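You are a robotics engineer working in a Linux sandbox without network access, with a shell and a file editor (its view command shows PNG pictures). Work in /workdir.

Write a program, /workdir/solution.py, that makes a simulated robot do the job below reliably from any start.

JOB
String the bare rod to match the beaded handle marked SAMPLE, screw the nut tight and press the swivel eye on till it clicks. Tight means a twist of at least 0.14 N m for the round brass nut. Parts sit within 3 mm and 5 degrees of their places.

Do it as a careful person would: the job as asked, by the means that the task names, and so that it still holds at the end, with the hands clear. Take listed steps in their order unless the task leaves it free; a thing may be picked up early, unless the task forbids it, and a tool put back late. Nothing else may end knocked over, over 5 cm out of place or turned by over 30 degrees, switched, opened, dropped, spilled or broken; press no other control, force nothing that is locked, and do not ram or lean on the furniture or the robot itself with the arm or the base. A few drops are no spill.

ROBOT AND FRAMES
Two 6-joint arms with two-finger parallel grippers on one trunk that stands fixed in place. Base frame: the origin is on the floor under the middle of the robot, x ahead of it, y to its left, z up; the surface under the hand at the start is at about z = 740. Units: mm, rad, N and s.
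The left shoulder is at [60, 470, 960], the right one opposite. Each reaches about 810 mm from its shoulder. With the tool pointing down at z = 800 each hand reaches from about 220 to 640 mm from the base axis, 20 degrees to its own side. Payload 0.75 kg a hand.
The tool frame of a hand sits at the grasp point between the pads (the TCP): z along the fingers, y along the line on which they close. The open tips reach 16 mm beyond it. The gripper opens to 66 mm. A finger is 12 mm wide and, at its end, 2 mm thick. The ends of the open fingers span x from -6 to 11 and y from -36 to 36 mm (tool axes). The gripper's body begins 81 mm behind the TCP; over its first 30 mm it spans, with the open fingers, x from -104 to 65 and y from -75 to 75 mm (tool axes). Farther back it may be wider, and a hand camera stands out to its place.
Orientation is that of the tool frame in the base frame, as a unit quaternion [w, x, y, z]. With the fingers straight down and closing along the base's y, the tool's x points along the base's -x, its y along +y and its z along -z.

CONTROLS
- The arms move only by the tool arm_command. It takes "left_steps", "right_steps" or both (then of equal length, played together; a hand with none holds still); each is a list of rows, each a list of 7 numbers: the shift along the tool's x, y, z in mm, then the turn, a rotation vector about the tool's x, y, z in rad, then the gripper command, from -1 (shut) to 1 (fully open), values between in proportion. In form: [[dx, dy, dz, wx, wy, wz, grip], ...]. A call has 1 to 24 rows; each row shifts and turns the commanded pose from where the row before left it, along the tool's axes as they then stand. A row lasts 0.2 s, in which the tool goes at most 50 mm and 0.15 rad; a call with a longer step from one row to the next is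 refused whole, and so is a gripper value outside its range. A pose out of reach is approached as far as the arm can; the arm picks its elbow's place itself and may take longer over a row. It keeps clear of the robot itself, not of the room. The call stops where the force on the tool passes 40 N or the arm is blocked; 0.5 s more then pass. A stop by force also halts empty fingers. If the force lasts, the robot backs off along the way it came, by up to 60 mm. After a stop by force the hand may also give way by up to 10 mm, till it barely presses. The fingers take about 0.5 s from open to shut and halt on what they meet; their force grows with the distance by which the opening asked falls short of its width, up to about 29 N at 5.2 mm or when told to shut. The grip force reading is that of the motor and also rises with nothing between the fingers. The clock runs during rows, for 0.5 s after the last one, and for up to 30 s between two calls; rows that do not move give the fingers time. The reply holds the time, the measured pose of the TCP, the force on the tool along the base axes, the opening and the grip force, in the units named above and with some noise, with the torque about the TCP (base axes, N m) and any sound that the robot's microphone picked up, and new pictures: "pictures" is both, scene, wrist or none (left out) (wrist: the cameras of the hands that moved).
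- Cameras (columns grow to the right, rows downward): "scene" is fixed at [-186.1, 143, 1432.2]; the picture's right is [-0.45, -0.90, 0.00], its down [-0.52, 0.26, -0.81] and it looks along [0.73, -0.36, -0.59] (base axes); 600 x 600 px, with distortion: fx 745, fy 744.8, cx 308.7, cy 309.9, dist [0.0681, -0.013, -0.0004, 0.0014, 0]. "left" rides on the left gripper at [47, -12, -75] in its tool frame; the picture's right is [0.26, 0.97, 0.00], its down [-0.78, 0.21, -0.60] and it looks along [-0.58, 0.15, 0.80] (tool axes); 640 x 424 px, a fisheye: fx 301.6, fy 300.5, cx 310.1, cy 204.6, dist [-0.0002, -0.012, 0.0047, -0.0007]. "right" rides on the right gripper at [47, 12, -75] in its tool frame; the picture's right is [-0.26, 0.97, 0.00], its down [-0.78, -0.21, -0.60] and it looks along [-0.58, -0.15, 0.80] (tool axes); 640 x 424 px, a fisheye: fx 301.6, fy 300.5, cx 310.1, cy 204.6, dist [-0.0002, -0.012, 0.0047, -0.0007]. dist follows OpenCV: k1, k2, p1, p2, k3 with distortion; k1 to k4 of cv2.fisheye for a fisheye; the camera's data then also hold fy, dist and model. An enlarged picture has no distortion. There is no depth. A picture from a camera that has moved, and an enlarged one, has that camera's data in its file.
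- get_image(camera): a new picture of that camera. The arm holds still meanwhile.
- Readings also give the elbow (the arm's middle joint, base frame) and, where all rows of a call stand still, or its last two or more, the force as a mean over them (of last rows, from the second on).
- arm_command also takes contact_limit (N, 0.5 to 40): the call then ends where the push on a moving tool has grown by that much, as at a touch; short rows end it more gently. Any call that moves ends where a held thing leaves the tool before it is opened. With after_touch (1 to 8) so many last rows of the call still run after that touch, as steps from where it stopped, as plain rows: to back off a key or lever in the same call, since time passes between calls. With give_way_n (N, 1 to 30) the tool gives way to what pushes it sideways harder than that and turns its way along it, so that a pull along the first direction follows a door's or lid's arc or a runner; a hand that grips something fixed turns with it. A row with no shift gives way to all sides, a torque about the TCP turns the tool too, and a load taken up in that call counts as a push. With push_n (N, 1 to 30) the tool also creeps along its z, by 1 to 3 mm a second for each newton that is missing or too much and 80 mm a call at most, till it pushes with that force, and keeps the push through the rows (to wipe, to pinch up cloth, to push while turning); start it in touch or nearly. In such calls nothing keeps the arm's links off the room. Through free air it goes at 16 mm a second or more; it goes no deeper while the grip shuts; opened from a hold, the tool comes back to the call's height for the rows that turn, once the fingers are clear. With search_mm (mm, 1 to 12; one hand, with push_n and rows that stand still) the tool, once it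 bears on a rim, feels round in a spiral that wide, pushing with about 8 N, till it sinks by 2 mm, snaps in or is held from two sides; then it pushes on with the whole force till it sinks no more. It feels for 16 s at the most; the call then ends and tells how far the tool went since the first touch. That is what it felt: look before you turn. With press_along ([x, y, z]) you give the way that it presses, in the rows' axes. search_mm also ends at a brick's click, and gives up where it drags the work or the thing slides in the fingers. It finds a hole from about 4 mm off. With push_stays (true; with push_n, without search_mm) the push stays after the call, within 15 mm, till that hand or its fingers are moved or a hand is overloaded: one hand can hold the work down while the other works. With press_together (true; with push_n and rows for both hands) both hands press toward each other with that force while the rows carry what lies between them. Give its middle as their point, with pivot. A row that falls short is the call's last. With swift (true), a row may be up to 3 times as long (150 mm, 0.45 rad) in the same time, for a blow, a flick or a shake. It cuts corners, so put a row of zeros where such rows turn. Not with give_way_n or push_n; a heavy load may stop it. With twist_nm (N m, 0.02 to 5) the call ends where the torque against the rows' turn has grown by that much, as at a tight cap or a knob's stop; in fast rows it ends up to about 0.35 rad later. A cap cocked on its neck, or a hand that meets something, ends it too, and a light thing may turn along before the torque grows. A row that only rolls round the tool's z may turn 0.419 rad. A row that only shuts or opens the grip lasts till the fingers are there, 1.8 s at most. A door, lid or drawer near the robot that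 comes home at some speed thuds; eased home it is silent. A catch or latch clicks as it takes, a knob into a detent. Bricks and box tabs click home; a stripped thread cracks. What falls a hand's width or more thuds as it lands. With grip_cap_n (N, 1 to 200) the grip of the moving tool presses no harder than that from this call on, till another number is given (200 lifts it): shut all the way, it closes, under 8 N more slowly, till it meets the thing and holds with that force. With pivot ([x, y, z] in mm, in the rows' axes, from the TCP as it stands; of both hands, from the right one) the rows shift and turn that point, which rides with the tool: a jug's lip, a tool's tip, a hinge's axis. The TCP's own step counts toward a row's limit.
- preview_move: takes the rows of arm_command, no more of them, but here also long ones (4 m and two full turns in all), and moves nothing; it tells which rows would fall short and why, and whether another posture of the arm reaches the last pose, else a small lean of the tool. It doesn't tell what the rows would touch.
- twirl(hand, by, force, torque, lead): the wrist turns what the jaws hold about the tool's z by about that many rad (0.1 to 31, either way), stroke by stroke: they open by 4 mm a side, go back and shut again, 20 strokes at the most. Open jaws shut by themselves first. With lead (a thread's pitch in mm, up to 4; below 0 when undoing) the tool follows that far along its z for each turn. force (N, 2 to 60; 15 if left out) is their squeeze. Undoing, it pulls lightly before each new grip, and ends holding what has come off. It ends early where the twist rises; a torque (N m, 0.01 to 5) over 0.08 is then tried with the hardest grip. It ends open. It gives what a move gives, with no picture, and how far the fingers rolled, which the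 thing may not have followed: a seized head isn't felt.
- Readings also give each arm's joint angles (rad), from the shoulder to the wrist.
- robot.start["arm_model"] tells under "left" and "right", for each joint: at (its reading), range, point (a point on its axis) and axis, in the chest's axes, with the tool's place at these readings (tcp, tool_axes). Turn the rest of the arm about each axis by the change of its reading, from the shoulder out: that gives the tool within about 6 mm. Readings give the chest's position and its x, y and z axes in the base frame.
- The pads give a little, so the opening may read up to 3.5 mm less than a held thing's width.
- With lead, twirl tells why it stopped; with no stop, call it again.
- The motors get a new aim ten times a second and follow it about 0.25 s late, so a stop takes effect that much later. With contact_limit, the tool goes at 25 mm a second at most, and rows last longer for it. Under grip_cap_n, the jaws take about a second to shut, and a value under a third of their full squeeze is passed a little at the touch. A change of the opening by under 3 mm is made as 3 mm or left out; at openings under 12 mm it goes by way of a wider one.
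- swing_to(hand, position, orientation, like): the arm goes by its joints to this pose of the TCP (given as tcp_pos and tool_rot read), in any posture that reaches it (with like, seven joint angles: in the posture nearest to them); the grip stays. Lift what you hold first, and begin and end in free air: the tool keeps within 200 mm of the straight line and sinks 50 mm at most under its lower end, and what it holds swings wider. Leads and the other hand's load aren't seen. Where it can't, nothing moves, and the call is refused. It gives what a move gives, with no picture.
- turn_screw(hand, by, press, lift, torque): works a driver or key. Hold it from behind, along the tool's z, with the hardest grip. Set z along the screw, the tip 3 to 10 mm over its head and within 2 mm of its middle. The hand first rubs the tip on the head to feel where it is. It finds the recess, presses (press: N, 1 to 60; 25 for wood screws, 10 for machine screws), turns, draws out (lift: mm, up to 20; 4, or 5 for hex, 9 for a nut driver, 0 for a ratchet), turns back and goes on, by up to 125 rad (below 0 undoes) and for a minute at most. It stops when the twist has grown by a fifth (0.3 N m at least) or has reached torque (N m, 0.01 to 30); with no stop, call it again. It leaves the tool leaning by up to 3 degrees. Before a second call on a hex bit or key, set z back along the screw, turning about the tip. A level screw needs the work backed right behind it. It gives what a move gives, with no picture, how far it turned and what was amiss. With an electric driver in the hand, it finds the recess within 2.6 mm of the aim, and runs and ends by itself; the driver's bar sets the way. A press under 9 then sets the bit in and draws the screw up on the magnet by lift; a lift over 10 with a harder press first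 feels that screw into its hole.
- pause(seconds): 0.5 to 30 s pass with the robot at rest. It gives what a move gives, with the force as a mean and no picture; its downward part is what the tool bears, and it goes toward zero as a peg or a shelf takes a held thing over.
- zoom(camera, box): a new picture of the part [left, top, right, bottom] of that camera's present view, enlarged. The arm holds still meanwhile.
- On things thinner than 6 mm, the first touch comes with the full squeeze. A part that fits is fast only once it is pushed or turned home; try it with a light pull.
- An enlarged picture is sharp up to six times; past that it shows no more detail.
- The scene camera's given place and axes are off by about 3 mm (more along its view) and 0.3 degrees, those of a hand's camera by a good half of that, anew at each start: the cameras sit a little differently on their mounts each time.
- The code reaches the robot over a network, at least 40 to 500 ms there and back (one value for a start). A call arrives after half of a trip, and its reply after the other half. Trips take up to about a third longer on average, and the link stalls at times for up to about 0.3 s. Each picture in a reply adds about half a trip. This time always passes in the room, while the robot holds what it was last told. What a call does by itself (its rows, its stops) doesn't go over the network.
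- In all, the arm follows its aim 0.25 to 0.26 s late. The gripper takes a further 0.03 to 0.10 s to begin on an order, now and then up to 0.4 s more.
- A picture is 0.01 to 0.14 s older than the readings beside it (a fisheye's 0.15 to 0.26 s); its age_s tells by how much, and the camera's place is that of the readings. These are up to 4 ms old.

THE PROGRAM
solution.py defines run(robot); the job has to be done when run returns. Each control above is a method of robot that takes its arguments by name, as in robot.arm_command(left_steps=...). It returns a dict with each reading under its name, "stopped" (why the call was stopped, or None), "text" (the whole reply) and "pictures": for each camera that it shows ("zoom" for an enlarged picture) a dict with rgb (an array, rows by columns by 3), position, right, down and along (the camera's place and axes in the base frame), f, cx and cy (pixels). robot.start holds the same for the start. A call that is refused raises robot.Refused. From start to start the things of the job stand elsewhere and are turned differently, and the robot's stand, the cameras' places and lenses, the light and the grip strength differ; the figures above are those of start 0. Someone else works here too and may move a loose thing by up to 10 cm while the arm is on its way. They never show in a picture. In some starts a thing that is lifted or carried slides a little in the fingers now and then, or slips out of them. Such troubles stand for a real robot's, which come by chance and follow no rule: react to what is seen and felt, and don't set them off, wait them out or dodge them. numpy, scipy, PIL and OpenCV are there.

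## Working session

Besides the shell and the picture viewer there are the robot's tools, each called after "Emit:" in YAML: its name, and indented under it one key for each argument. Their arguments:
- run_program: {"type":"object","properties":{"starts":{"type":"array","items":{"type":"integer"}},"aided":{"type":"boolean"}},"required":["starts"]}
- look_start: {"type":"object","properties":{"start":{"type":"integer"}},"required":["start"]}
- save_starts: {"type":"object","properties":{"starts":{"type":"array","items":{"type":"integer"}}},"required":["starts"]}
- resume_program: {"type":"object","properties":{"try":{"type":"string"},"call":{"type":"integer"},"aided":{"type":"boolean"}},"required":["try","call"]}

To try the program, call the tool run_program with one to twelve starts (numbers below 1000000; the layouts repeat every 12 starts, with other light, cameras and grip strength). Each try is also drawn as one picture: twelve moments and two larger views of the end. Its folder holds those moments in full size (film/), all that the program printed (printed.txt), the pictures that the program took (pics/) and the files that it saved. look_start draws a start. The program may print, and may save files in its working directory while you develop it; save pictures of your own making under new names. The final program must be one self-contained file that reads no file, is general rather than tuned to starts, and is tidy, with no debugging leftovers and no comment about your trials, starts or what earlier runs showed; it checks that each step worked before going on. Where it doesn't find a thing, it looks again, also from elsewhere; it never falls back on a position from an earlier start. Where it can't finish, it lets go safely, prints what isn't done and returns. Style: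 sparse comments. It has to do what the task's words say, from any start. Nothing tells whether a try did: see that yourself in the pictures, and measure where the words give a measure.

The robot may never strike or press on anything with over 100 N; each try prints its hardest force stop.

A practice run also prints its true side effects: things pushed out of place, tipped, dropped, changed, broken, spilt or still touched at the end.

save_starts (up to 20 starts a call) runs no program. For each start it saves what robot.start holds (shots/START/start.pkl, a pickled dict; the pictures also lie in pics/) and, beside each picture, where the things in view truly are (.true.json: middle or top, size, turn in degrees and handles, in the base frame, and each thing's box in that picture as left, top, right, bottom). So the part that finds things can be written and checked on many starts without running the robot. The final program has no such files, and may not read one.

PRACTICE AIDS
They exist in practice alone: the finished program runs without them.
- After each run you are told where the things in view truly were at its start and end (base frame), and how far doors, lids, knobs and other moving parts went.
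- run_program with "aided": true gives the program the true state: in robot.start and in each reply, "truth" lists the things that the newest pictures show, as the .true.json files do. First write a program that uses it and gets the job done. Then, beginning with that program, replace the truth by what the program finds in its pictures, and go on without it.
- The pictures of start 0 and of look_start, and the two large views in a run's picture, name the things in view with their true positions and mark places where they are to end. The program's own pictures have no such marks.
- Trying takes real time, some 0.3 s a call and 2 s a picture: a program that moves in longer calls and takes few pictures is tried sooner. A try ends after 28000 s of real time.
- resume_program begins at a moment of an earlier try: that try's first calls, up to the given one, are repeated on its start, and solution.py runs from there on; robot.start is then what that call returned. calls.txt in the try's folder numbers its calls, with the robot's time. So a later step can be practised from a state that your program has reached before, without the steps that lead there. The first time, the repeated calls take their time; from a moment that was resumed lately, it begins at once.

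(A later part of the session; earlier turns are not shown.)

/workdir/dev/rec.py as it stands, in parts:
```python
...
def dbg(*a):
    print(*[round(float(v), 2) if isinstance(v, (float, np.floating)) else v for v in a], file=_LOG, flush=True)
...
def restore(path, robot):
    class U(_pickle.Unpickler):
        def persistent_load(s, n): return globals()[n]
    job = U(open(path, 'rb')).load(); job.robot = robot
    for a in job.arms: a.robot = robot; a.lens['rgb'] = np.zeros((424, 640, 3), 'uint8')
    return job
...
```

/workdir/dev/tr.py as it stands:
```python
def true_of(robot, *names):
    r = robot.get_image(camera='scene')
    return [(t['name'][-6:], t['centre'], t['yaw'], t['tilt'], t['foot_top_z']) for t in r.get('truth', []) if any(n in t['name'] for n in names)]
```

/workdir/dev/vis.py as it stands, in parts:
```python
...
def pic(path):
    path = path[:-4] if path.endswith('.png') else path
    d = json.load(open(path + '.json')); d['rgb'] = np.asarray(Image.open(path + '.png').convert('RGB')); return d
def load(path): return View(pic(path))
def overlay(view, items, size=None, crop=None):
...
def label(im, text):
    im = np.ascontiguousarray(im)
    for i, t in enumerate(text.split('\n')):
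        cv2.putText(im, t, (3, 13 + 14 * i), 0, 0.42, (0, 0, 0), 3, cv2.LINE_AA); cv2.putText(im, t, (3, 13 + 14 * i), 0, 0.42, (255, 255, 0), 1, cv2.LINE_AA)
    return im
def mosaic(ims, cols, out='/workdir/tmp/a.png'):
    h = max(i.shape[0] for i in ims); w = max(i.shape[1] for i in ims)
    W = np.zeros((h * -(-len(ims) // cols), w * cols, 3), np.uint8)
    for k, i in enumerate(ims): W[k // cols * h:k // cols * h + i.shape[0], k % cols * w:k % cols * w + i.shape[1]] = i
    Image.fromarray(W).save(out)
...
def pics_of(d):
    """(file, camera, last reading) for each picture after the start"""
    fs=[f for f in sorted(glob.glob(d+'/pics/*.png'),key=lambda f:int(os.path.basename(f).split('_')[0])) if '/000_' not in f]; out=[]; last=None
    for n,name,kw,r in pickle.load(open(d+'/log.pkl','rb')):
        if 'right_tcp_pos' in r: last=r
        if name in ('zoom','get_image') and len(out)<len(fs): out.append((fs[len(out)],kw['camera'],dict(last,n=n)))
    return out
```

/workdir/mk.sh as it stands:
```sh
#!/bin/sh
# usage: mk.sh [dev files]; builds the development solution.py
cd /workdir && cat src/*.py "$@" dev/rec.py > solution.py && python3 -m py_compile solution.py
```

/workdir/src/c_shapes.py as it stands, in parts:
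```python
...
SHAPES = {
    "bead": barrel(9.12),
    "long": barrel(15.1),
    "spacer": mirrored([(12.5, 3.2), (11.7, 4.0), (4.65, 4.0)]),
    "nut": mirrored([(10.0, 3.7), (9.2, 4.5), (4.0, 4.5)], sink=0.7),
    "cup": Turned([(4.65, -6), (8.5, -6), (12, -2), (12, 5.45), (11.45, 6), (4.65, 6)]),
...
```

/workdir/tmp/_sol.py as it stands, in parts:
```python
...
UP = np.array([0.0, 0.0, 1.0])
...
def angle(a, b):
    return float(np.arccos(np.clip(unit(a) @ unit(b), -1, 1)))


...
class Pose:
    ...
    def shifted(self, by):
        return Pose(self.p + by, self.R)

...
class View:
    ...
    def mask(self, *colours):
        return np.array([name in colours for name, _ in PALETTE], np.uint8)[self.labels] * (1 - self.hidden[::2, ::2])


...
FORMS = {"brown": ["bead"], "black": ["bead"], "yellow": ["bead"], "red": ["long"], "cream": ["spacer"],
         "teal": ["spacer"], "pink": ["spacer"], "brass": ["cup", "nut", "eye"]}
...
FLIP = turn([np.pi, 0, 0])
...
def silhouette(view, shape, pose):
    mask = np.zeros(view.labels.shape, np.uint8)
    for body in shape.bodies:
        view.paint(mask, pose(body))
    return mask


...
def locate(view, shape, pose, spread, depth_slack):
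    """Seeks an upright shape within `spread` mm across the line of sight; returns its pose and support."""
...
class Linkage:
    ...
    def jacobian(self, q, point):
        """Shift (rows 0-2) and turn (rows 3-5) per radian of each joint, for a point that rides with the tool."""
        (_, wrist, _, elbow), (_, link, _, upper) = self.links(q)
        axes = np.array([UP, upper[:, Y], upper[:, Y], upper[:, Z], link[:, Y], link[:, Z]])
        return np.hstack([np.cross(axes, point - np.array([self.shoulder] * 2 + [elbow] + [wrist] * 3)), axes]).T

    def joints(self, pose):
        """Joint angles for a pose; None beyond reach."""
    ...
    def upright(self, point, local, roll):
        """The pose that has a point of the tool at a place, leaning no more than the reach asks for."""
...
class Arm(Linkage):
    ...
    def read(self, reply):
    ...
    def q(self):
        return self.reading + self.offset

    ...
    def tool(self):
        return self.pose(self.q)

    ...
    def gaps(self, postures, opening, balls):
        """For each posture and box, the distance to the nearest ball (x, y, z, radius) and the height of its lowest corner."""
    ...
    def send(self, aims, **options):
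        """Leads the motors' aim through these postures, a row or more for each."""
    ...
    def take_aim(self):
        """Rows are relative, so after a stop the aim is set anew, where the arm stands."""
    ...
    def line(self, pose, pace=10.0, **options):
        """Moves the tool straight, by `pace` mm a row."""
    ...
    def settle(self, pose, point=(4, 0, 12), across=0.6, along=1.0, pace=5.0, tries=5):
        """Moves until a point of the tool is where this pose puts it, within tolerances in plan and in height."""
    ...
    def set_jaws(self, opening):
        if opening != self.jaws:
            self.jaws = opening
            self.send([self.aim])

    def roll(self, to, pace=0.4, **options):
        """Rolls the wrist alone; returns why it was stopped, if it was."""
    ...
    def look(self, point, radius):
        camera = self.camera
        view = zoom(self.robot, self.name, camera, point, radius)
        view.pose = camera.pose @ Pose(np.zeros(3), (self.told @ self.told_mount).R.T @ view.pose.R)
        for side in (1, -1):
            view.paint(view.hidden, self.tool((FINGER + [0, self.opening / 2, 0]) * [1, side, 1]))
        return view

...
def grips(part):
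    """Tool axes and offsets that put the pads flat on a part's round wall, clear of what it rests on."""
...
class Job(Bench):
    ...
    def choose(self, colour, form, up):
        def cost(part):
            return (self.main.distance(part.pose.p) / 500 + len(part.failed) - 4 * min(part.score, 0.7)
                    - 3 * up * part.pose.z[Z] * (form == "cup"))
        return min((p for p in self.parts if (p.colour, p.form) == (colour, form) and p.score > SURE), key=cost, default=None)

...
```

View /workdir/tmp/a.png

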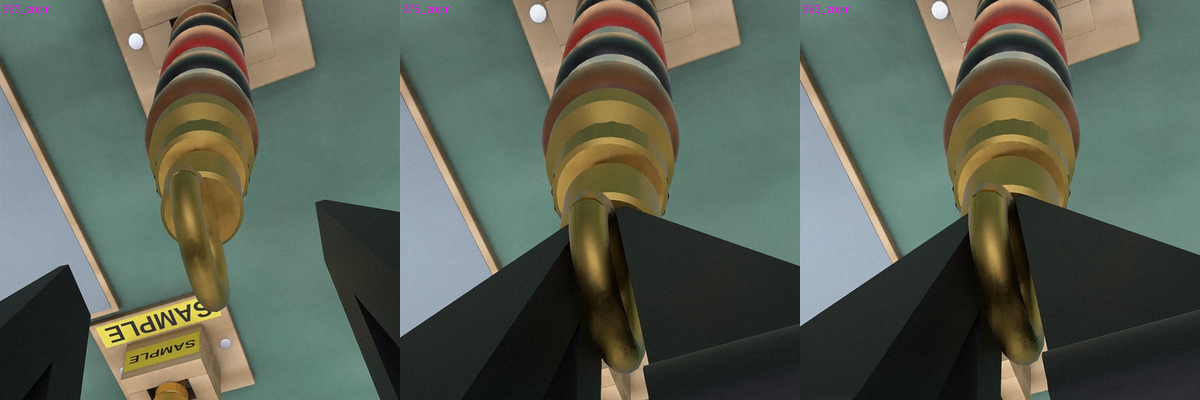

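```bash
cd /workdir && cat > dev/e7.py <<'E'
def run(robot):
    job = restore('/workdir/runs/020_start0/job9.pkl', robot)
    arm = job.main
    ends = np.array([4, 0, 16])
    arm.jaws = 0.0
    arm.send([arm.aim], grip_cap_n=6)
    K = 1e3 * np.array([43, 265, 227, 30, 37, 10.4])
    pose = arm.tool
    for force in (0, 8, 14, 20, 26, 31):
        arm.line(pose.shifted(-2 * UP), 3, learn=0)
        aim = arm.aim; J = arm.jacobian(arm.q, arm.tool(ends))
        arm.send([aim - f * J[Z] / K for f in np.linspace(0, force, 8)] + [aim - force * J[Z] / K] * 3)
        dbg('press', REC.n, force, arm.tool(ends) - pose(ends), arm.force, arm.opening, true_of(robot, 'eye', 'rod'))
        arm.send(list(np.linspace(arm.aim, aim, 5)))
        arm.line(pose.shifted(4 * UP), 2, learn=0)
        dbg('  pull', REC.n, arm.tool(ends) - pose(ends), arm.force, arm.opening, true_of(robot, 'eye', 'rod'))
        arm.look(job.tip, 35)
E
./mk.sh dev/tr.py dev/e7.py
```

```text
(no output)
```

Emit:
resume_program:
  try: "020_start0"
  call: 608
  aided: true

```text
start 0: the program ran to its end; ended at 1099 s after 43 calls; force stops 0; side effects: hd eye is still touched; picture: runs/021_start0/film.png
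truly, at the start (base frame, mm): brass end cup middle [644.0, -267.0, 746.0], turned -97.0 degrees; brown bead middle [392.0, -328.0, 749.0], turned 155.0 degrees; cream spacer middle [551.0, -338.0, 744.0], turned 40.0 degrees; black bead middle [630.0, -212.0, 749.0], turned 133.0 degrees; teal spacer middle [294.0, -385.0, 744.0], turned -106.0 degrees; long red bead middle [591.0, -464.0, 763.0], turned -78.0 degrees; teal spacer middle [259.0, -187.0, 744.0], turned -104.0 degrees; black bead middle [536.0, -635.0, 749.0], turned -150.0 degrees; cream spacer middle [516.0, -129.0, 752.0], turned -31.0 degrees; brown bead middle [444.0, -400.0, 757.0], turned -37.0 degrees; brass end cup middle [455.0, -525.0, 754.0], turned 90.0 degrees; round brass nut middle [574.0, -259.0, 744.0], turned -22.0 degrees; swivel eye middle [573.0, 78.0, 746.0], turned 134.0 degrees; bare handle rod middle [465.0, -270.0, 860.0], turned -90.0 degrees; letter e type block middle [445.0, 143.0, 764.0], turned -90.0 degrees; letter m type block middle [445.0, 195.0, 764.0], turned -90.0 degrees
truly, at the end (base frame, mm): brass end cup middle [465.0, -270.0, 806.0], turned -54.0 degrees; brown bead middle [466.0, -270.0, 821.0], turned -177.0 degrees; cream spacer middle [466.0, -269.0, 923.0], turned 89.0 degrees; black bead middle [466.0, -269.0, 911.0], turned 125.0 degrees; teal spacer middle [466.0, -269.0, 860.0], turned -14.0 degrees; long red bead middle [466.0, -269.0, 879.0], turned -25.0 degrees; teal spacer middle [466.0, -269.0, 898.0], turned -36.0 degrees; black bead middle [466.0, -269.0, 847.0], turned -94.0 degrees; cream spacer middle [466.0, -269.0, 834.0], turned -52.0 degrees; brown bead middle [466.0, -269.0, 936.0], turned -30.0 degrees; brass end cup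 middle [465.0, -269.0, 951.0], turned 126.0 degrees; round brass nut middle [466.0, -269.0, 962.0], turned -38.0 degrees; swivel eye middle [466.0, -269.0, 988.0], turned 177.0 degrees; bare handle rod middle [465.0, -269.0, 865.0], turned -90.0 degrees; finished sample handle middle [650.0, -355.0, 875.0], turned -90.0 degrees; yellow bead middle [469.0, -132.0, 757.0], turned 88.0 degrees
```

```bash
cd /workdir && cut -c1-260 runs/021_start0/trace.txt
```

```text
press 3 0 [ 0.54  0.09 -2.5 ] [ 5.1  3.  10.1] 4.6 [('el eye', [466.0, -269.0, 984.0], 177.0, 0, [965.0, 1003.0]), ('le rod', [465.0, -269.0, 860.0], -90.0, 0, [748.0, 972.0])]
  pull 6 [0.33 0.15 3.71] [-7.7 -4.4 -3. ] 4.6 [('el eye', [466.0, -269.0, 990.0], 177.0, 0, [971.0, 1009.0]), ('le rod', [465.0, -270.0, 860.0], -90.0, 0, [748.0, 972.0])]
press 10 8 [-0.2   0.08 -2.69] [ 3.9  1.9 15.8] 4.6 [('el eye', [465.0, -268.0, 984.0], 177.0, 0, [965.0, 1003.0]), ('le rod', [465.0, -269.0, 860.0], -90.0, 0, [748.0, 972.0])]
  pull 13 [-0.08  0.18  2.72] [-7.3 -3.1 -4.5] 4.6 [('el eye', [466.0, -268.0, 989.0], 177.0, 0, [970.0, 1008.0]), ('le rod', [465.0, -269.0, 860.0], -90.0, 0, [748.0, 972.0])]
  # 17 arm_command heard: snap
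press 17 14 [-0.18 -0.03 -3.59] [ 4.9  1.3 21.6] 4.6 [('el eye', [465.0, -269.0, 983.0], 177.0, 0, [964.0, 1002.0]), ('le rod', [465.0, -269.0, 860.0], -90.0, 0, [748.0, 972.0])]
  pull 20 [-0.    0.39  5.72] [ 0.6  0.7 -5.5] 4.6 [('el eye', [466.0, -268.0, 992.0], 177.0, 0, [973.0, 1011.0]), ('le rod', [466.0, -269.0, 870.0], -90.0, 0, [758.0, 981.0])]
press 24 20 [-1.58 -0.86 -3.48] [ 5.9  3.  15.3] 4.6 [('el eye', [464.0, -270.0, 983.0], 177.0, 0, [964.0, 1002.0]), ('le rod', [465.0, -270.0, 860.0], -90.0, 0, [748.0, 972.0])]
  pull 27 [-0.44 -0.23  6.9 ] [ 1.  -0.1 -4.1] 4.6 [('el eye', [465.0, -269.0, 993.0], 177.0, 0, [974.0, 1012.0]), ('le rod', [465.0, -269.0, 870.0], -90.0, 0, [758.0, 982.0])]
press 31 26 [-0.34 -0.03 -3.78] [ 3.4  1.7 35.7] 4.6 [('el eye', [465.0, -269.0, 983.0], 177.0, 0, [964.0, 1002.0]), ('le rod', [465.0, -269.0, 860.0], -90.0, 0, [748.0, 972.0])]
  pull 34 [-0.21  0.54  2.32] [-9.7 -5.  -5.3] 4.6 [('el eye', [465.0, -268.0, 989.0], 177.0, 0, [970.0, 1008.0]), ('le rod', [465.0, -269.0, 866.0], -90.0, 0, [754.0, 978.0])]
press 38 31 [-1.48 -0.93 -3.51] [ 1.4  0.8 23.2] 4.6 [('el eye', [464.0, -270.0, 983.0], 177.0, 0, [964.0, 1002.0]), ('le rod', [465.0, -270.0, 860.0], -90.0, 0, [748.0, 972.0])]
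  pull 41 [ 0.14 -0.09  1.43] [-9.4 -4.8 -7.2] 4.6 [('el eye', [466.0, -269.0, 988.0], 177.0, 0, [969.0, 1007.0]), ('le rod', [465.0, -269.0, 865.0], -90.0, 0, [753.0, 977.0])]
real 174.59 cpu 0.91
```

```bash
cd /workdir
cat > dev/e7.py <<'E'
def run(robot):
    job = restore('/workdir/runs/016_start0/job66.pkl', robot)
    arm = job.main
    ends = (2.5, 0, 16)
    arm.set_jaws(32.0)
    for torque in (0.14, 0.2, 0.25):
        arm.take_aim()
        arm.roll(-1.0)
        arm.settle(arm.upright(job.tip - 17 * UP, ends, -1.0), ends, across=1.0, along=1.0, pace=3)
        dbg(true_of(robot, 'nut', 'rod'))
        r = arm.read(robot.twirl(hand=arm.name, by=1.5, force=30, torque=torque))
        arm.aim, arm.aim_known = arm.reading, False
        dbg('  twirl', REC.n, r['t'], torque, arm.q, true_of(robot, 'nut', 'rod'))
    arm.take_aim()
    arm.roll(-1.0)
    arm.settle(arm.upright(job.tip - 17 * UP, ends, -1.0), ends, across=1.0, along=1.0, pace=3)
    for k in range(4):
        arm.roll(arm.aim[5] + 0.07, 0.05); dbg('free', arm.aim[5] - arm.reading[5], arm.moment)
    arm.set_jaws(0.0)
    for k in range(8):
        arm.roll(arm.aim[5] + 0.07, 0.05)
        dbg('slow', REC.n, 100 * (arm.aim[5] - arm.reading[5]), arm.moment, arm.opening, REC.log[-1][3]['right_gripper_force'], true_of(robot, 'nut', 'rod'))
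E
./mk.sh dev/tr.py dev/e7.py
```

```text
(no output)
```

Emit:
resume_program:
  try: "016_start0"
  call: 466
  aided: true

```text
start 0: the program ran to its end; ended at 821 s after 50 calls; force stops 0; side effects: hd nut is still touched; picture: runs/022_start0/film.png
truly, at the start (base frame, mm): brass end cup middle [644.0, -267.0, 746.0], turned -97.0 degrees; brown bead middle [392.0, -328.0, 749.0], turned 155.0 degrees; cream spacer middle [551.0, -338.0, 744.0], turned 40.0 degrees; black bead middle [630.0, -212.0, 749.0], turned 133.0 degrees; teal spacer middle [294.0, -385.0, 744.0], turned -106.0 degrees; long red bead middle [591.0, -464.0, 763.0], turned -78.0 degrees; teal spacer middle [259.0, -187.0, 744.0], turned -104.0 degrees; black bead middle [536.0, -635.0, 749.0], turned -150.0 degrees; cream spacer middle [516.0, -129.0, 752.0], turned -31.0 degrees; brown bead middle [444.0, -400.0, 757.0], turned -37.0 degrees; brass end cup middle [455.0, -525.0, 754.0], turned 90.0 degrees; round brass nut middle [574.0, -259.0, 744.0], turned -22.0 degrees; swivel eye middle [573.0, 78.0, 746.0], turned 134.0 degrees; bare handle rod middle [465.0, -270.0, 860.0], turned -90.0 degrees; letter e type block middle [445.0, 143.0, 764.0], turned -90.0 degrees; letter m type block middle [445.0, 195.0, 764.0], turned -90.0 degrees
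truly, at the end (base frame, mm): brass end cup middle [465.0, -270.0, 801.0], turned -56.0 degrees; brown bead middle [465.0, -270.0, 816.0], turned 180.0 degrees; cream spacer middle [465.0, -269.0, 919.0], turned 81.0 degrees; black bead middle [465.0, -269.0, 906.0], turned 118.0 degrees; teal spacer middle [465.0, -269.0, 855.0], turned -18.0 degrees; long red bead middle [465.0, -269.0, 874.0], turned -29.0 degrees; teal spacer middle [465.0, -269.0, 893.0], turned -42.0 degrees; black bead middle [465.0, -269.0, 842.0], turned -97.0 degrees; cream spacer middle [465.0, -269.0, 829.0], turned -55.0 degrees; brown bead middle [465.0, -269.0, 932.0], turned -43.0 degrees; brass end cup middle [465.0, -268.0, 947.0], turned 112.0 degrees; round brass nut middle [465.0, -268.0, 957.0], turned -98.0 degrees; swivel eye middle [573.0, 78.0, 746.0], turned 134.0 degrees; bare handle rod middle [465.0, -269.0, 861.0], turned -91.0 degrees; finished sample handle middle [650.0, -355.0, 875.0], turned -90.0 degrees; yellow bead middle [469.0, -132.0, 757.0], turned 88.0 degrees
```

```bash
cd /workdir && cut -c1-260 runs/022_start0/trace.txt | sed 's/, (.le rod.*, -\(..\).0, \(.\), .*/ rod \1 \2/'
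```

```text
   settle [-1.15 -1.15 -3.8 ]
   settle [-1.42 -0.37 -3.42]
   settle [ 0.18  0.38 -0.24]
[('ss nut', [465.0, -270.0, 957.0], -38.0, 0, [953.0, 962.0]) rod 90 0
  # 7 twirl fingers rolled: 1.326 strokes: 5
  twirl 7 767.0 0.14 [0.46 0.54 1.27 0.01 1.32 1.31] [('ss nut', [465.0, -270.0, 957.0], -97.0, 0, [953.0, 962.0]) rod 91 0
   settle [2.11 0.94 4.97]
   settle [2.38 1.12 4.84]
   settle [1.43 0.55 2.16]
   settle [ 0.26 -0.06 -0.26]
[('ss nut', [465.0, -270.0, 957.0], -97.0, 0, [953.0, 962.0]) rod 91 0
  # 16 twirl fingers rolled: 0.0 strokes: 2 stopped: the twist at the wrist rose to the torque asked for
  twirl 16 786.5 0.2 [ 0.46  0.54  1.2   0.    1.4  -0.9 ] [('ss nut', [465.0, -270.0, 957.0], -96.0, 0, [953.0, 962.0]) rod 90 0
   settle [-2.4   0.31  0.39]
   settle [1.75 1.48 0.54]
   settle [1.54 1.39 0.35]
   settle [ 0.09  0.69 -0.26]
[('ss nut', [465.0, -270.0, 957.0], -96.0, 0, [953.0, 962.0]) rod 90 0
  # 25 twirl fingers rolled: 0.087 strokes: 2 stopped: the twist at the wrist rose to the torque asked for
  twirl 25 803.4 0.25 [ 0.46  0.54  1.2  -0.    1.4  -0.82] [('ss nut', [465.0, -270.0, 957.0], -96.0, 0, [953.0, 962.0]) rod 90 0
   settle [-0.18  0.12 -0.35]
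free 0.0 [ 0.04 -0.12  0.05]
free 0.0 [ 0.06 -0.18  0.01]
free 0.0 [ 0.07 -0.18  0.04]
free 0.0 [ 0.09 -0.19  0.03]
slow 35 1.41 [0.04 0.   0.16] 18.9 28.4 [('ss nut', [463.0, -269.0, 957.0], -97.0, 1, [953.0, 962.0]) rod 91 1
slow 37 1.36 [0.01 0.01 0.12] 18.9 29.4 [('ss nut', [463.0, -269.0, 957.0], -97.0, 1, [952.0, 962.0]) rod 91 1
slow 39 0.47 [-0.02 -0.03  0.11] 18.6 28.8 [('ss nut', [463.0, -269.0, 957.0], -97.0, 1, [952.0, 962.0]) rod 91 1
slow 41 0.04 [ 0.05 -0.2   0.02] 18.4 29.0 [('ss nut', [463.0, -269.0, 957.0], -97.0, 1, [952.0, 962.0]) rod 90 1
slow 43 1.25 [ 0.08 -0.16  0.12] 18.2 28.7 [('ss nut', [463.0, -269.0, 957.0], -97.0, 1, [953.0, 962.0]) rod 91 1
slow 45 2.3 [ 0.12 -0.13  0.23] 18.2 28.9 [('ss nut', [464.0, -268.0, 957.0], -98.0, 1, [953.0, 962.0]) rod 91 1
slow 47 3.0 [0.03 0.04 0.28] 18.2 29.1 [('ss nut', [464.0, -268.0, 957.0], -98.0, 1, [953.0, 962.0]) rod 91 1
slow 49 2.69 [ 0.03 -0.12  0.25] 18.4 29.1 [('ss nut', [465.0, -268.0, 957.0], -98.0, 1, [953.0, 962.0]) rod 91 1
real 232.69 cpu 1.06
```

```bash
cd /workdir && ls runs/016_start0/*.pkl | head -3; cat > dev/e7.py <<'E'
def run(robot):
    job = restore('/workdir/runs/016_start0/job59.pkl', robot)
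    arm = job.main
    ends = (3, 0, 16)
    for torque in (0.1, 0.15, 0.2, 0.2, 0.26, 0.32, 0.4, 0.5):
        arm.take_aim()
        arm.roll(-0.3)
        arm.settle(arm.upright(job.tip - 17 * UP, ends, -0.3), ends, across=1.0, along=1.0, pace=3)
        arm.jaws = 0.0
        arm.send([arm.aim], grip_cap_n=200)
        dbg('shut', arm.opening, arm.moment, true_of(robot, 'nut', 'rod'))
        stopped = arm.roll(0.6, 0.04, twist_nm=torque)
        dbg('  twist', REC.n, torque, bool(stopped), np.degrees(arm.q[5] + 0.3), arm.moment, arm.opening, true_of(robot, 'nut', 'rod'))
        arm.set_jaws(32.0)
E
./mk.sh dev/tr.py dev/e7.py
```

```text
runs/016_start0/job59.pkl
runs/016_start0/job64.pkl
runs/016_start0/job66.pkl
```

Emit:
resume_program:
  try: "016_start0"
  call: 459
  aided: true

```text
start 0: the program ran to its end; ended at 790 s after 82 calls; force stops 0; side effects: none; picture: runs/023_start0/film.png
truly, at the start (base frame, mm): brass end cup middle [644.0, -267.0, 746.0], turned -97.0 degrees; brown bead middle [392.0, -328.0, 749.0], turned 155.0 degrees; cream spacer middle [551.0, -338.0, 744.0], turned 40.0 degrees; black bead middle [630.0, -212.0, 749.0], turned 133.0 degrees; teal spacer middle [294.0, -385.0, 744.0], turned -106.0 degrees; long red bead middle [591.0, -464.0, 763.0], turned -78.0 degrees; teal spacer middle [259.0, -187.0, 744.0], turned -104.0 degrees; black bead middle [536.0, -635.0, 749.0], turned -150.0 degrees; cream spacer middle [516.0, -129.0, 752.0], turned -31.0 degrees; brown bead middle [444.0, -400.0, 757.0], turned -37.0 degrees; brass end cup middle [455.0, -525.0, 754.0], turned 90.0 degrees; round brass nut middle [574.0, -259.0, 744.0], turned -22.0 degrees; swivel eye middle [573.0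, 78.0, 746.0], turned 134.0 degrees; bare handle rod middle [465.0, -270.0, 860.0], turned -90.0 degrees; letter e type block middle [445.0, 143.0, 764.0], turned -90.0 degrees; letter m type block middle [445.0, 195.0, 764.0], turned -90.0 degrees
truly, at the end (base frame, mm): brass end cup middle [465.0, -270.0, 801.0], turned -55.0 degrees; brown bead middle [466.0, -269.0, 816.0], turned -178.0 degrees; cream spacer middle [465.0, -269.0, 919.0], turned 72.0 degrees; black bead middle [465.0, -269.0, 906.0], turned 111.0 degrees; teal spacer middle [465.0, -269.0, 855.0], turned -21.0 degrees; long red bead middle [465.0, -269.0, 874.0], turned -34.0 degrees; teal spacer middle [465.0, -269.0, 893.0], turned -48.0 degrees; black bead middle [465.0, -269.0, 842.0], turned -98.0 degrees; cream spacer middle [465.0, -269.0, 829.0], turned -53.0 degrees; brown bead middle [465.0, -269.0, 932.0], turned -50.0 degrees; brass end cup middle [465.0, -268.0, 947.0], turned 103.0 degrees; round brass nut middle [465.0, -268.0, 957.0], turned -67.0 degrees; swivel eye middle [573.0, 78.0, 746.0], turned 134.0 degrees; bare handle rod middle [465.0, -269.0, 860.0], turned -91.0 degrees; finished sample handle middle [650.0, -355.0, 875.0], turned -90.0 degrees; yellow bead middle [469.0, -132.0, 757.0], turned 88.0 degrees
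```

```bash
cd /workdir && grep -v -e settle -e '#.*torque grew' runs/023_start0/trace.txt | cut -c1-260 | sed 's/, (.le rod.*, -\(..\).0, \(.\), .*/ rod \1 \2/'
```

```text
shut 18.2 [-0.07  0.12 -0.03] [('ss nut', [464.0, -269.0, 957.0], -28.0, 0, [953.0, 962.0]) rod 90 0
  twist 9 0.1 True 3.39 [-0.07 -0.09 -0.03] 18.2 [('ss nut', [464.0, -269.0, 957.0], -31.0, 0, [953.0, 962.0]) rod 89 0
shut 18.2 [ 0.09 -0.29  0.01] [('ss nut', [464.0, -269.0, 957.0], -31.0, 1, [953.0, 962.0]) rod 90 1
  twist 21 0.15 True 9.84 [-0.03 -0.19  0.  ] 18.2 [('ss nut', [464.0, -268.0, 957.0], -37.0, 1, [953.0, 962.0]) rod 91 1
shut 18.4 [ 0.07 -0.23 -0.02] [('ss nut', [464.0, -269.0, 957.0], -37.0, 0, [953.0, 962.0]) rod 90 0
  twist 33 0.2 True 19.4 [-0.03 -0.18  0.01] 18.4 [('ss nut', [464.0, -269.0, 957.0], -45.0, 0, [953.0, 962.0]) rod 90 0
shut 18.9 [ 0.07 -0.25 -0.04] [('ss nut', [465.0, -270.0, 957.0], -45.0, 0, [953.0, 962.0]) rod 90 0
  twist 42 0.2 True 21.13 [-0.09 -0.15 -0.03] 18.4 [('ss nut', [465.0, -269.0, 957.0], -47.0, 0, [953.0, 962.0]) rod 90 0
shut 18.9 [ 0.14 -0.23  0.  ] [('ss nut', [465.0, -269.0, 958.0], -47.0, 0, [953.0, 962.0]) rod 90 0
  twist 51 0.26 False 53.02 [-0.04  0.19  0.06] 18.4 [('ss nut', [465.0, -269.0, 958.0], -55.0, 0, [953.0, 963.0]) rod 91 0
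shut 18.6 [ 0.15 -0.06  0.  ] [('ss nut', [465.0, -270.0, 957.0], -54.0, 0, [953.0, 962.0]) rod 90 0
  twist 61 0.32 False 52.21 [-0.03 -0.12  0.12] 18.9 [('ss nut', [465.0, -268.0, 957.0], -59.0, 1, [952.0, 962.0]) rod 91 1
shut 18.4 [-0.04 -0.03  0.04] [('ss nut', [465.0, -269.0, 957.0], -59.0, 0, [953.0, 962.0]) rod 91 0
  twist 72 0.4 False 52.29 [-0.12  0.29  0.13] 18.6 [('ss nut', [469.0, -268.0, 957.0], -62.0, 1, [953.0, 962.0]) rod 90 1
shut 18.4 [-0.04 -0.2   0.02] [('ss nut', [465.0, -269.0, 957.0], -62.0, 0, [953.0, 962.0]) rod 90 0
  twist 80 0.5 False 51.86 [-0.1  -0.08  0.22] 18.9 [('ss nut', [465.0, -268.0, 957.0], -67.0, 1, [952.0, 962.0]) rod 91 1
real 237.03 cpu 1.29
```

```bash
cd /workdir
cat >> dev/vis.py <<'E'
class Stub:
    def __init__(s, d):
        s.d = d; s.pics = {r['n']: f for f, c, r in pics_of(d)}; s.n = 0; s.t = 0
        s.start = dict(pickle.load(open(d + '/log.pkl', 'rb'))[0][3])
        s.start['pictures'] = {c: dict(p, rgb=np.zeros((600, 600, 3) if c == 'scene' else (424, 640, 3), 'uint8')) for c, p in s.start['pictures'].items()}
    def zoom(s, camera, box): return {'pictures': {'zoom': pic(s.pics[s.n])}}
def restore(d, n):
    global REC
    class U(pickle.Unpickler):
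        def persistent_load(s, n): return globals()[n]
    job = U(open(f'{d}/job{n}.pkl', 'rb')).load(); REC = job.robot = Stub(d); REC.n = n
    for a in job.arms: a.robot = REC; a.lens['rgb'] = np.zeros((424, 640, 3), 'uint8')
    return job
def saves(d): return sorted(int(f.split('job')[-1][:-4]) for f in glob.glob(d + '/job*.pkl'))
E
cat > tmp/t13.py <<'E'
exec(open('dev/vis.py').read())
seq=[('brass','cup',1)]+[(c,FORMS[c][0],0) for c in 'brown cream black teal red teal black cream brown'.split()]+[('brass','cup',-1)]
ims=[]
for d in ('runs/012_start0','runs/012_start2'):
    for k,n in enumerate(saves(d)[:11]):
        job=restore(d,n); arm=job.main
        v=arm.look(job.tip,40); c,f,up=seq[k]; sh=SHAPES[f]
        pose=Pose([*job.tip[:2],job.stack-sh.top],FLIP if up<0 else None)
        seen,sc=locate(v,sh,pose,5,2)
        ins=(silhouette(v,sh,seen)>0)&(v.hidden[::2,::2]==0)
        o=f'{c} {sc:.2f} fill {v.mask(c)[ins].mean():.2f} {seen.p-pose.p}'
        if k<10:
            c2,f2,up=seq[k+1]; s2=SHAPES[f2]
            se2,sc2=locate(v,s2,Pose([*job.tip[:2],job.stack+s2.top],FLIP if up<0 else None),5,2)
            o+=f' | next {sc2:.2f} {v.mask(c2)[silhouette(v,s2,se2)>0].mean():.2f}'
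        print(o)
        if d[-1]=='2': ims.append(overlay(v,[(sh,seen)],250,24))
mosaic(ims,6)
E
python3 tmp/t13.py
```

```text
brass 0.78 fill 0.76 [-0.4  -1.11  1.51] | next 0.20 0.05
brown 0.70 fill 0.58 [-0.67 -0.28  3.09] | next 0.27 0.13
cream 0.31 fill 0.80 [-0.02  0.01 -0.04] | next 0.17 0.00
black 0.78 fill 0.64 [-1.24  0.06  3.12] | next 0.32 0.00
teal 0.81 fill 0.66 [-1.29 -0.38  0.76] | next 0.29 0.00
red 0.74 fill 0.71 [-0.63  0.57  2.13] | next 0.27 0.00
teal 0.77 fill 0.76 [-1.12  0.05  0.23] | next 0.27 0.01
black 0.74 fill 0.77 [-0.87 -1.16  0.83] | next 0.30 0.02
cream 0.83 fill 0.88 [0.42 0.47 1.24] | next 0.21 0.02
brown 0.75 fill 0.66 [-0.99 -0.58  1.2 ] | next 0.25 0.00
brass 0.88 fill 0.77 [-0.6   0.24  0.66]
brass 0.26 fill 0.52 [0.1  0.51 0.12] | next 0.16 0.00
brown 0.71 fill 0.57 [0.91 1.03 3.39] | next 0.20 0.19
cream 0.79 fill 0.94 [-0.64  0.74  0.27] | next 0.26 0.00
black 0.73 fill 0.63 [-1.26 -0.3   2.14] | next 0.25 0.00
teal 0.80 fill 0.34 [0.57 0.47 1.27] | next 0.21 0.00
red 0.79 fill 0.69 [-0.    0.87  1.58] | next 0.30 0.00
teal 0.78 fill 0.82 [-0.63 -0.4   0.38] | next 0.17 0.00
black 0.80 fill 0.65 [ 1.3  -0.31  3.11] | next 0.29 0.06
cream 0.74 fill 0.93 [ 0.43 -0.46  0.01] | next 0.18 0.00
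brown 0.69 fill 0.79 [-0.25 -2.17  0.83] | next 0.15 0.00
brass 0.82 fill 0.77 [-1.04 -0.93  0.09]
```

View /workdir/tmp/a.png

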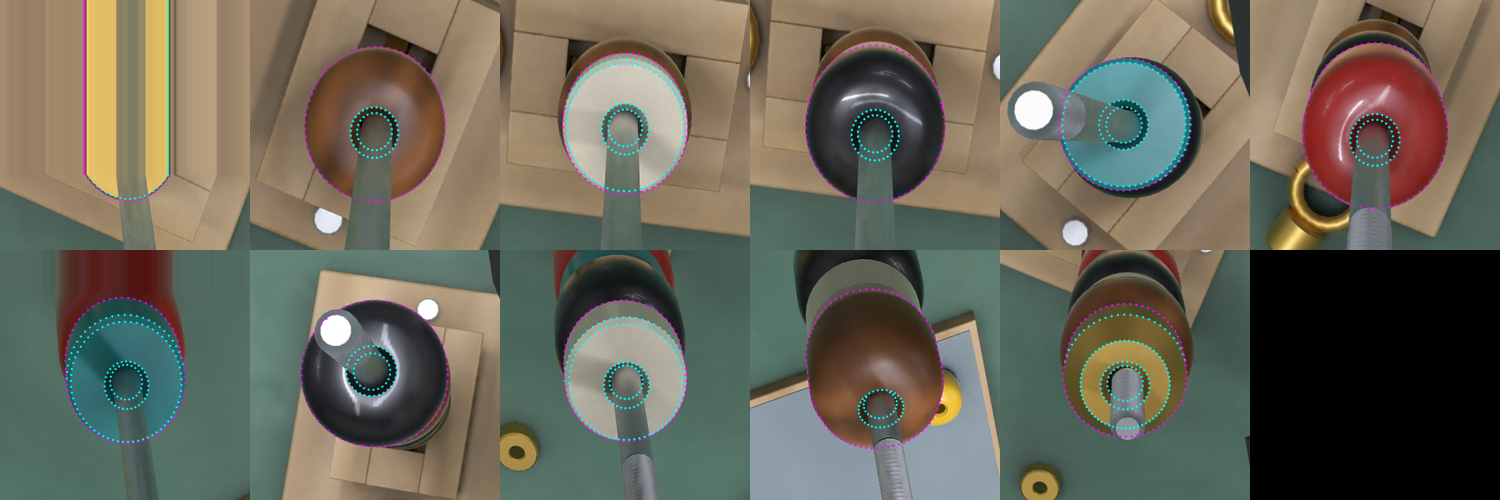

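```bash
cd /workdir && cat > tmp/t14.py <<'E'
exec(open('dev/vis.py').read())
job=restore('runs/012_start3',292); arm=job.main
print(arm.offset,arm.shoulder,job.sample,job.rod,job.stack)
for p in job.parts: print(p,p.pose.p.round(),round(p.score,2),end='; ')
part=job.choose('brown','bead',0); print(part.pose.p,part.pose.z)
solid=job.solid(arm,part)
out=[]
for R,offset in grips(part):
    ps=[arm.joints(Pose(part.pose.p+offset+h*UP,R)) for h in (0,20,45,80)]
    e=min(map(arm.ease,ps))
    if e>-0.3:
        g,low=arm.gaps(ps,36,solid)
        out.append((e,*ps[0][2:],angle(R[:,2],-UP),g[:,:10].min(),g[:,10:].min(),g.min(0).argmin(),low[:,10:].min()))
print(np.array(sorted(out,key=lambda o:-o[7])[:14]))
E
python3 tmp/t14.py; cat tmp/tab.py; cd runs/012_start3/pics; ls *zoom.png | tail -3
```

```text
[-0.01  0.   -0.01  0.04  0.01  0.02] [  53.2  -473.79  959.59] [ 640.05 -252.44  739.62] [ 456.06 -169.55  738.72] 923.0
brass cup [ 452. -427.  751.] 0.91; brass nut [ 479. -500.  749.] 0.85; pink spacer [ 511. -365.  751.] 0.82; yellow bead [350. -63. 757.] 0.87; brass eye [342. 174. 750.] 0.46; brass nut [431. 348. 749.] 0.53; brass eye [503. 242. 752.] 0.41; brass eye [438. 243. 754.] 0.42; brass nut [431. 295. 750.] 0.37; brass nut [498. 298. 750.] 0.36; brass cup [ 611. -255.  750.] 0.36; yellow bead [ 641. -280.  750.] 0.39; brown bead [ 668. -149.  750.] 0.71; brass cup [498. 347. 749.] 0.35; pink spacer [ 824. -650.  746.] 0.26; red bead [ 822. -613.  750.] 0.21; [ 668.05 -148.63  749.94] [ 0.02 -0.01  1.  ]
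[[  0.13   0.76  -0.42   0.45  -2.54   0.7   15.01   3.03  12.   762.32]
 [  0.06   0.54  -0.24   0.67   0.42   0.6   20.29   3.03  12.   771.68]
 [ -0.01   0.38  -0.17   0.86  -2.8    0.5   19.54   3.03  12.   772.47]
 [  0.08   0.61  -0.26   0.63  -2.7    0.6   17.14   3.03  12.   767.73]
 [ -0.07   0.24  -0.15   0.93   0.32   0.5   22.45   3.03  12.   775.83]
 [  0.12   0.71  -0.39   0.48   0.56   0.7   18.25   3.03  12.   767.25]
 [ -0.01   0.93  -1.23   0.24   1.41   0.9   14.27  -1.94  20.   751.55]
 [ -0.01   0.96  -1.34   0.24  -1.63   0.9   11.72  -4.27  20.   731.35]
 [  0.08   0.84  -0.67   0.33   0.85   0.8   16.1   -4.69  20.   761.78]
 [ -0.03   0.34   0.21   0.89   2.7    0.5   17.21  -4.95  13.   772.47]
 [  0.06   0.87  -0.74   0.31  -2.22   0.8   13.21  -5.53  20.   746.86]
 [ -0.03   0.35  -0.42   0.86   0.78   0.6   24.71  -6.33  20.   771.68]
 [  0.04   0.5    0.31   0.71  -0.53   0.6   18.79  -7.09  13.   771.68]
 [ -0.04   0.31   0.03   0.88  -0.06   0.5   21.09  -8.55  12.   775.83]]
import json,pickle
for s in range(12):
    d=pickle.load(open(f'shots/{s}/start.pkl','rb'))
    T={}
    for c in ('scene','left','right'):
        for t in json.load(open(f'shots/{s}/pics/000_{c}.true.json'))['things']:
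            T[(t['name'],tuple(t['centre']))]=t
    p=d['pictures']['scene']
    print('==',s,'L',d['left_tcp_pos'],'R',d['right_tcp_pos'],'cam',p['position'],p['f'],'chest',d['chest position'], d['arm_model']['right']['point'][1])
    print('  '+'; '.join(f"{k[0].replace('brass ','').replace(' bead','').replace(' spacer','')} {int(k[1][0])},{int(k[1][1])},{int(k[1][2])}"+(f" t{T[k]['tilt']}" if T[k]['tilt'] else '')+(f" y{T[k]['yaw']:.0f}" if 'eye' in k[0] or 'rod' in k[0] else '') for k in sorted(T) if 'letter' not in k[0]))
346_zoom.png
349_zoom.png
352_zoom.png
```

```bash
cd /workdir && f() { awk "/call $2 t/,/SETBACK $3 /" runs/$1/trace.txt | cut -c1-250 | grep -v calib; }; f 012_start0 32 40; f 012_start0 179 181; f 012_start0 268 270; f 012_start2 283 298; grep -n "cream spacer \[ 51" runs/012_start0/trace.txt | cut -c1-300; grep -h inspect runs/012_start[023]/trace.txt | awk '{k=$3" "$4; a[k]=a[k]" "$5} END{for(k in a) print k":"a[k]}' | sed 's/ 0\./ /g'
```

```text
== fetch brass cup [ 644.29 -267.89  750.16] 0.78 call 32 t 92.1
  grasp right 3.21 40.0 [ 0.38  1.29  0.59 -0.13  1.11 -2.45] lean 0.2
  grasp left
  note 36 brass nut [ 578. -260.  747.] 0.78; brass cup [ 647. -267.  746.] 0.67; black bead [ 633. -212.  744.] 0.36;
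  inspect 36 brass cup 0.67 [ 646.77 -267.43  745.94] [ 2.47  0.47 -4.21] 170.64
SETBACK 36 that is the other cup
== fetch brass cup [ 462.27 -531.02  750.4 ] 0.89 call 36 t 105.7
  grasp right 4.35 40.0 [-0.21  0.97  1.28  0.12  1.27  0.25] lean 0.4
  grasp left
  note 40 brass cup [ 457. -528.  758.] 0.33;
  inspect 40 brass cup 0.33 [ 457.48 -527.93  757.54] [-4.78  3.1   7.14] 133.68
SETBACK 40 the brass cup is not where it was
== fetch red bead [ 610.27 -478.38  751.16] 0.85 call 179 t 304.6
  grasp right 0.11 43.6 [-0.02  1.01  1.14  0.    0.79 -0.02] lean 0.2
  note 181 red bead [ 599. -464.  754.] 0.39;
  inspect 181 red bead 0.39 [ 599.32 -464.18  753.98] [-10.95  14.21   2.82] 25.04
SETBACK 181 the red bead is not where it was
== fetch cream spacer [ 513.6  -466.07  741.1 ] 0.7 call 268 t 420.3
  grasp right 0.01 41.0 [ 0.01  0.87  1.45  0.    0.83 -0.25] lean 0.0
  note 270 pink spacer [ 518. -466.  752.] 0.77;
  inspect 270 pink spacer 0.0 [ 511.58 -465.59  746.12] [-2.02  0.48  5.02] 4.39
SETBACK 270 the cream spacer is not where it was
== fetch cream spacer [599.93 -10.87 751.92] 0.82 call 283 t 482.6
  grasp right 3.01 41.0 [ 0.81  1.35  0.59 -0.58  0.66 -2.23] lean 0.7
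  grasp left 3.23 41.0 [-0.71  1.35  0.63 -0.15  0.36  0.19] lean 0.8
  note 287 cream spacer [600. -12. 753.] 0.88;
  inspect 287 cream spacer 0.88 [599.85 -12.15 752.68] [-0.08 -1.28  0.76] 1.77
  grasp right 2.97 41.0 [ 0.81  1.35  0.61 -0.58  0.65 -2.22] lean 0.7
  inspect 289 cream spacer 0.91 [599.91 -11.91 752.66] [-0.03  0.49  0.09] 0.35
  grasp right 2.98 41.0 [ 0.81  1.35  0.6  -0.58  0.65 -2.22] lean 0.7
  note 291
  inspect 291 cream spacer 0.01 [596.94 -11.97 751.42] [-2.95 -0.04 -1.22] 1.13
SETBACK 291 the cream spacer is not where it was
== fetch cream spacer [678.66 430.81 748.11] 0.51 call 292 t 502.8
  grasp right
  grasp left 1.52 41.0 [-0.07  1.2   0.76  0.03  0.88 -0.1 ] lean 0.3
  stand 296 0.72 [ -1.25  14.75 -16.23] [ 0.06 -0.02 -0.06]
  note 298
  inspect 298 cream spacer 0.0 [677.86 433.66 746.65] [-0.8   2.85 -1.46] 39.35
SETBACK 298 the cream spacer is not where it was
100:  note 97 cream spacer [ 518. -129.  752.] 0.80;
196:  note 183 red bead [ 592. -464.  761.] 0.96; cream spacer [ 514. -466.  741.] 0.70; brass cup [ 621. -389.  752.] 0.35; brass eye [ 614. -361.  761.] 0.33;
285:== fetch cream spacer [ 513.6  -466.07  741.1 ] 0.7 call 268 t 420.3
brown bead: 83 85 91 88 87 79 89 8 9 78 89 91 82 86 89
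cream spacer: 8 0 79 83 86 86 89 82 79 83 86 88 91 01 0 82 87 91 76 82 88 73 85 87
black bead: 84 79 77 67 62 73 85 78 87 86 86 82 78 72 76 91 88 87
brass cup: 67 33 71 82 89 96 94 95 74 85 89 9 93 93 77 73 83
teal spacer: 86 85 71 85 78 67 79 85 92 82 86 9 69 85 9 72 72 67
pink spacer: 0
red bead: 39 77 87 91 68 65 64 69 92 93
```

```bash
cd /workdir && cat > show.py <<'E'
"""usage: show.py cols cell run:call ..."""
import sys; exec(open('/workdir/dev/vis.py').read())
cols,cell=int(sys.argv[1]),int(sys.argv[2]); ims=[]; last=None
for a in sys.argv[3:]:
    if ':' in a: last,a=a.split(':')
    r,s=last.split('_'); d=f'/workdir/runs/{int(r):03d}_start{s}'
    f={r['n']:f for f,c,r in pics_of(d)}[int(a)]
    ims.append(label(cv2.resize(pic(f)['rgb'],(cell,cell),interpolation=cv2.INTER_AREA),f'{last}:{a}'))
mosaic(ims,cols)
E
python3 show.py 3 400 12_0:36 40 181 183 270 12_2:291
```

```text
(no output)
```

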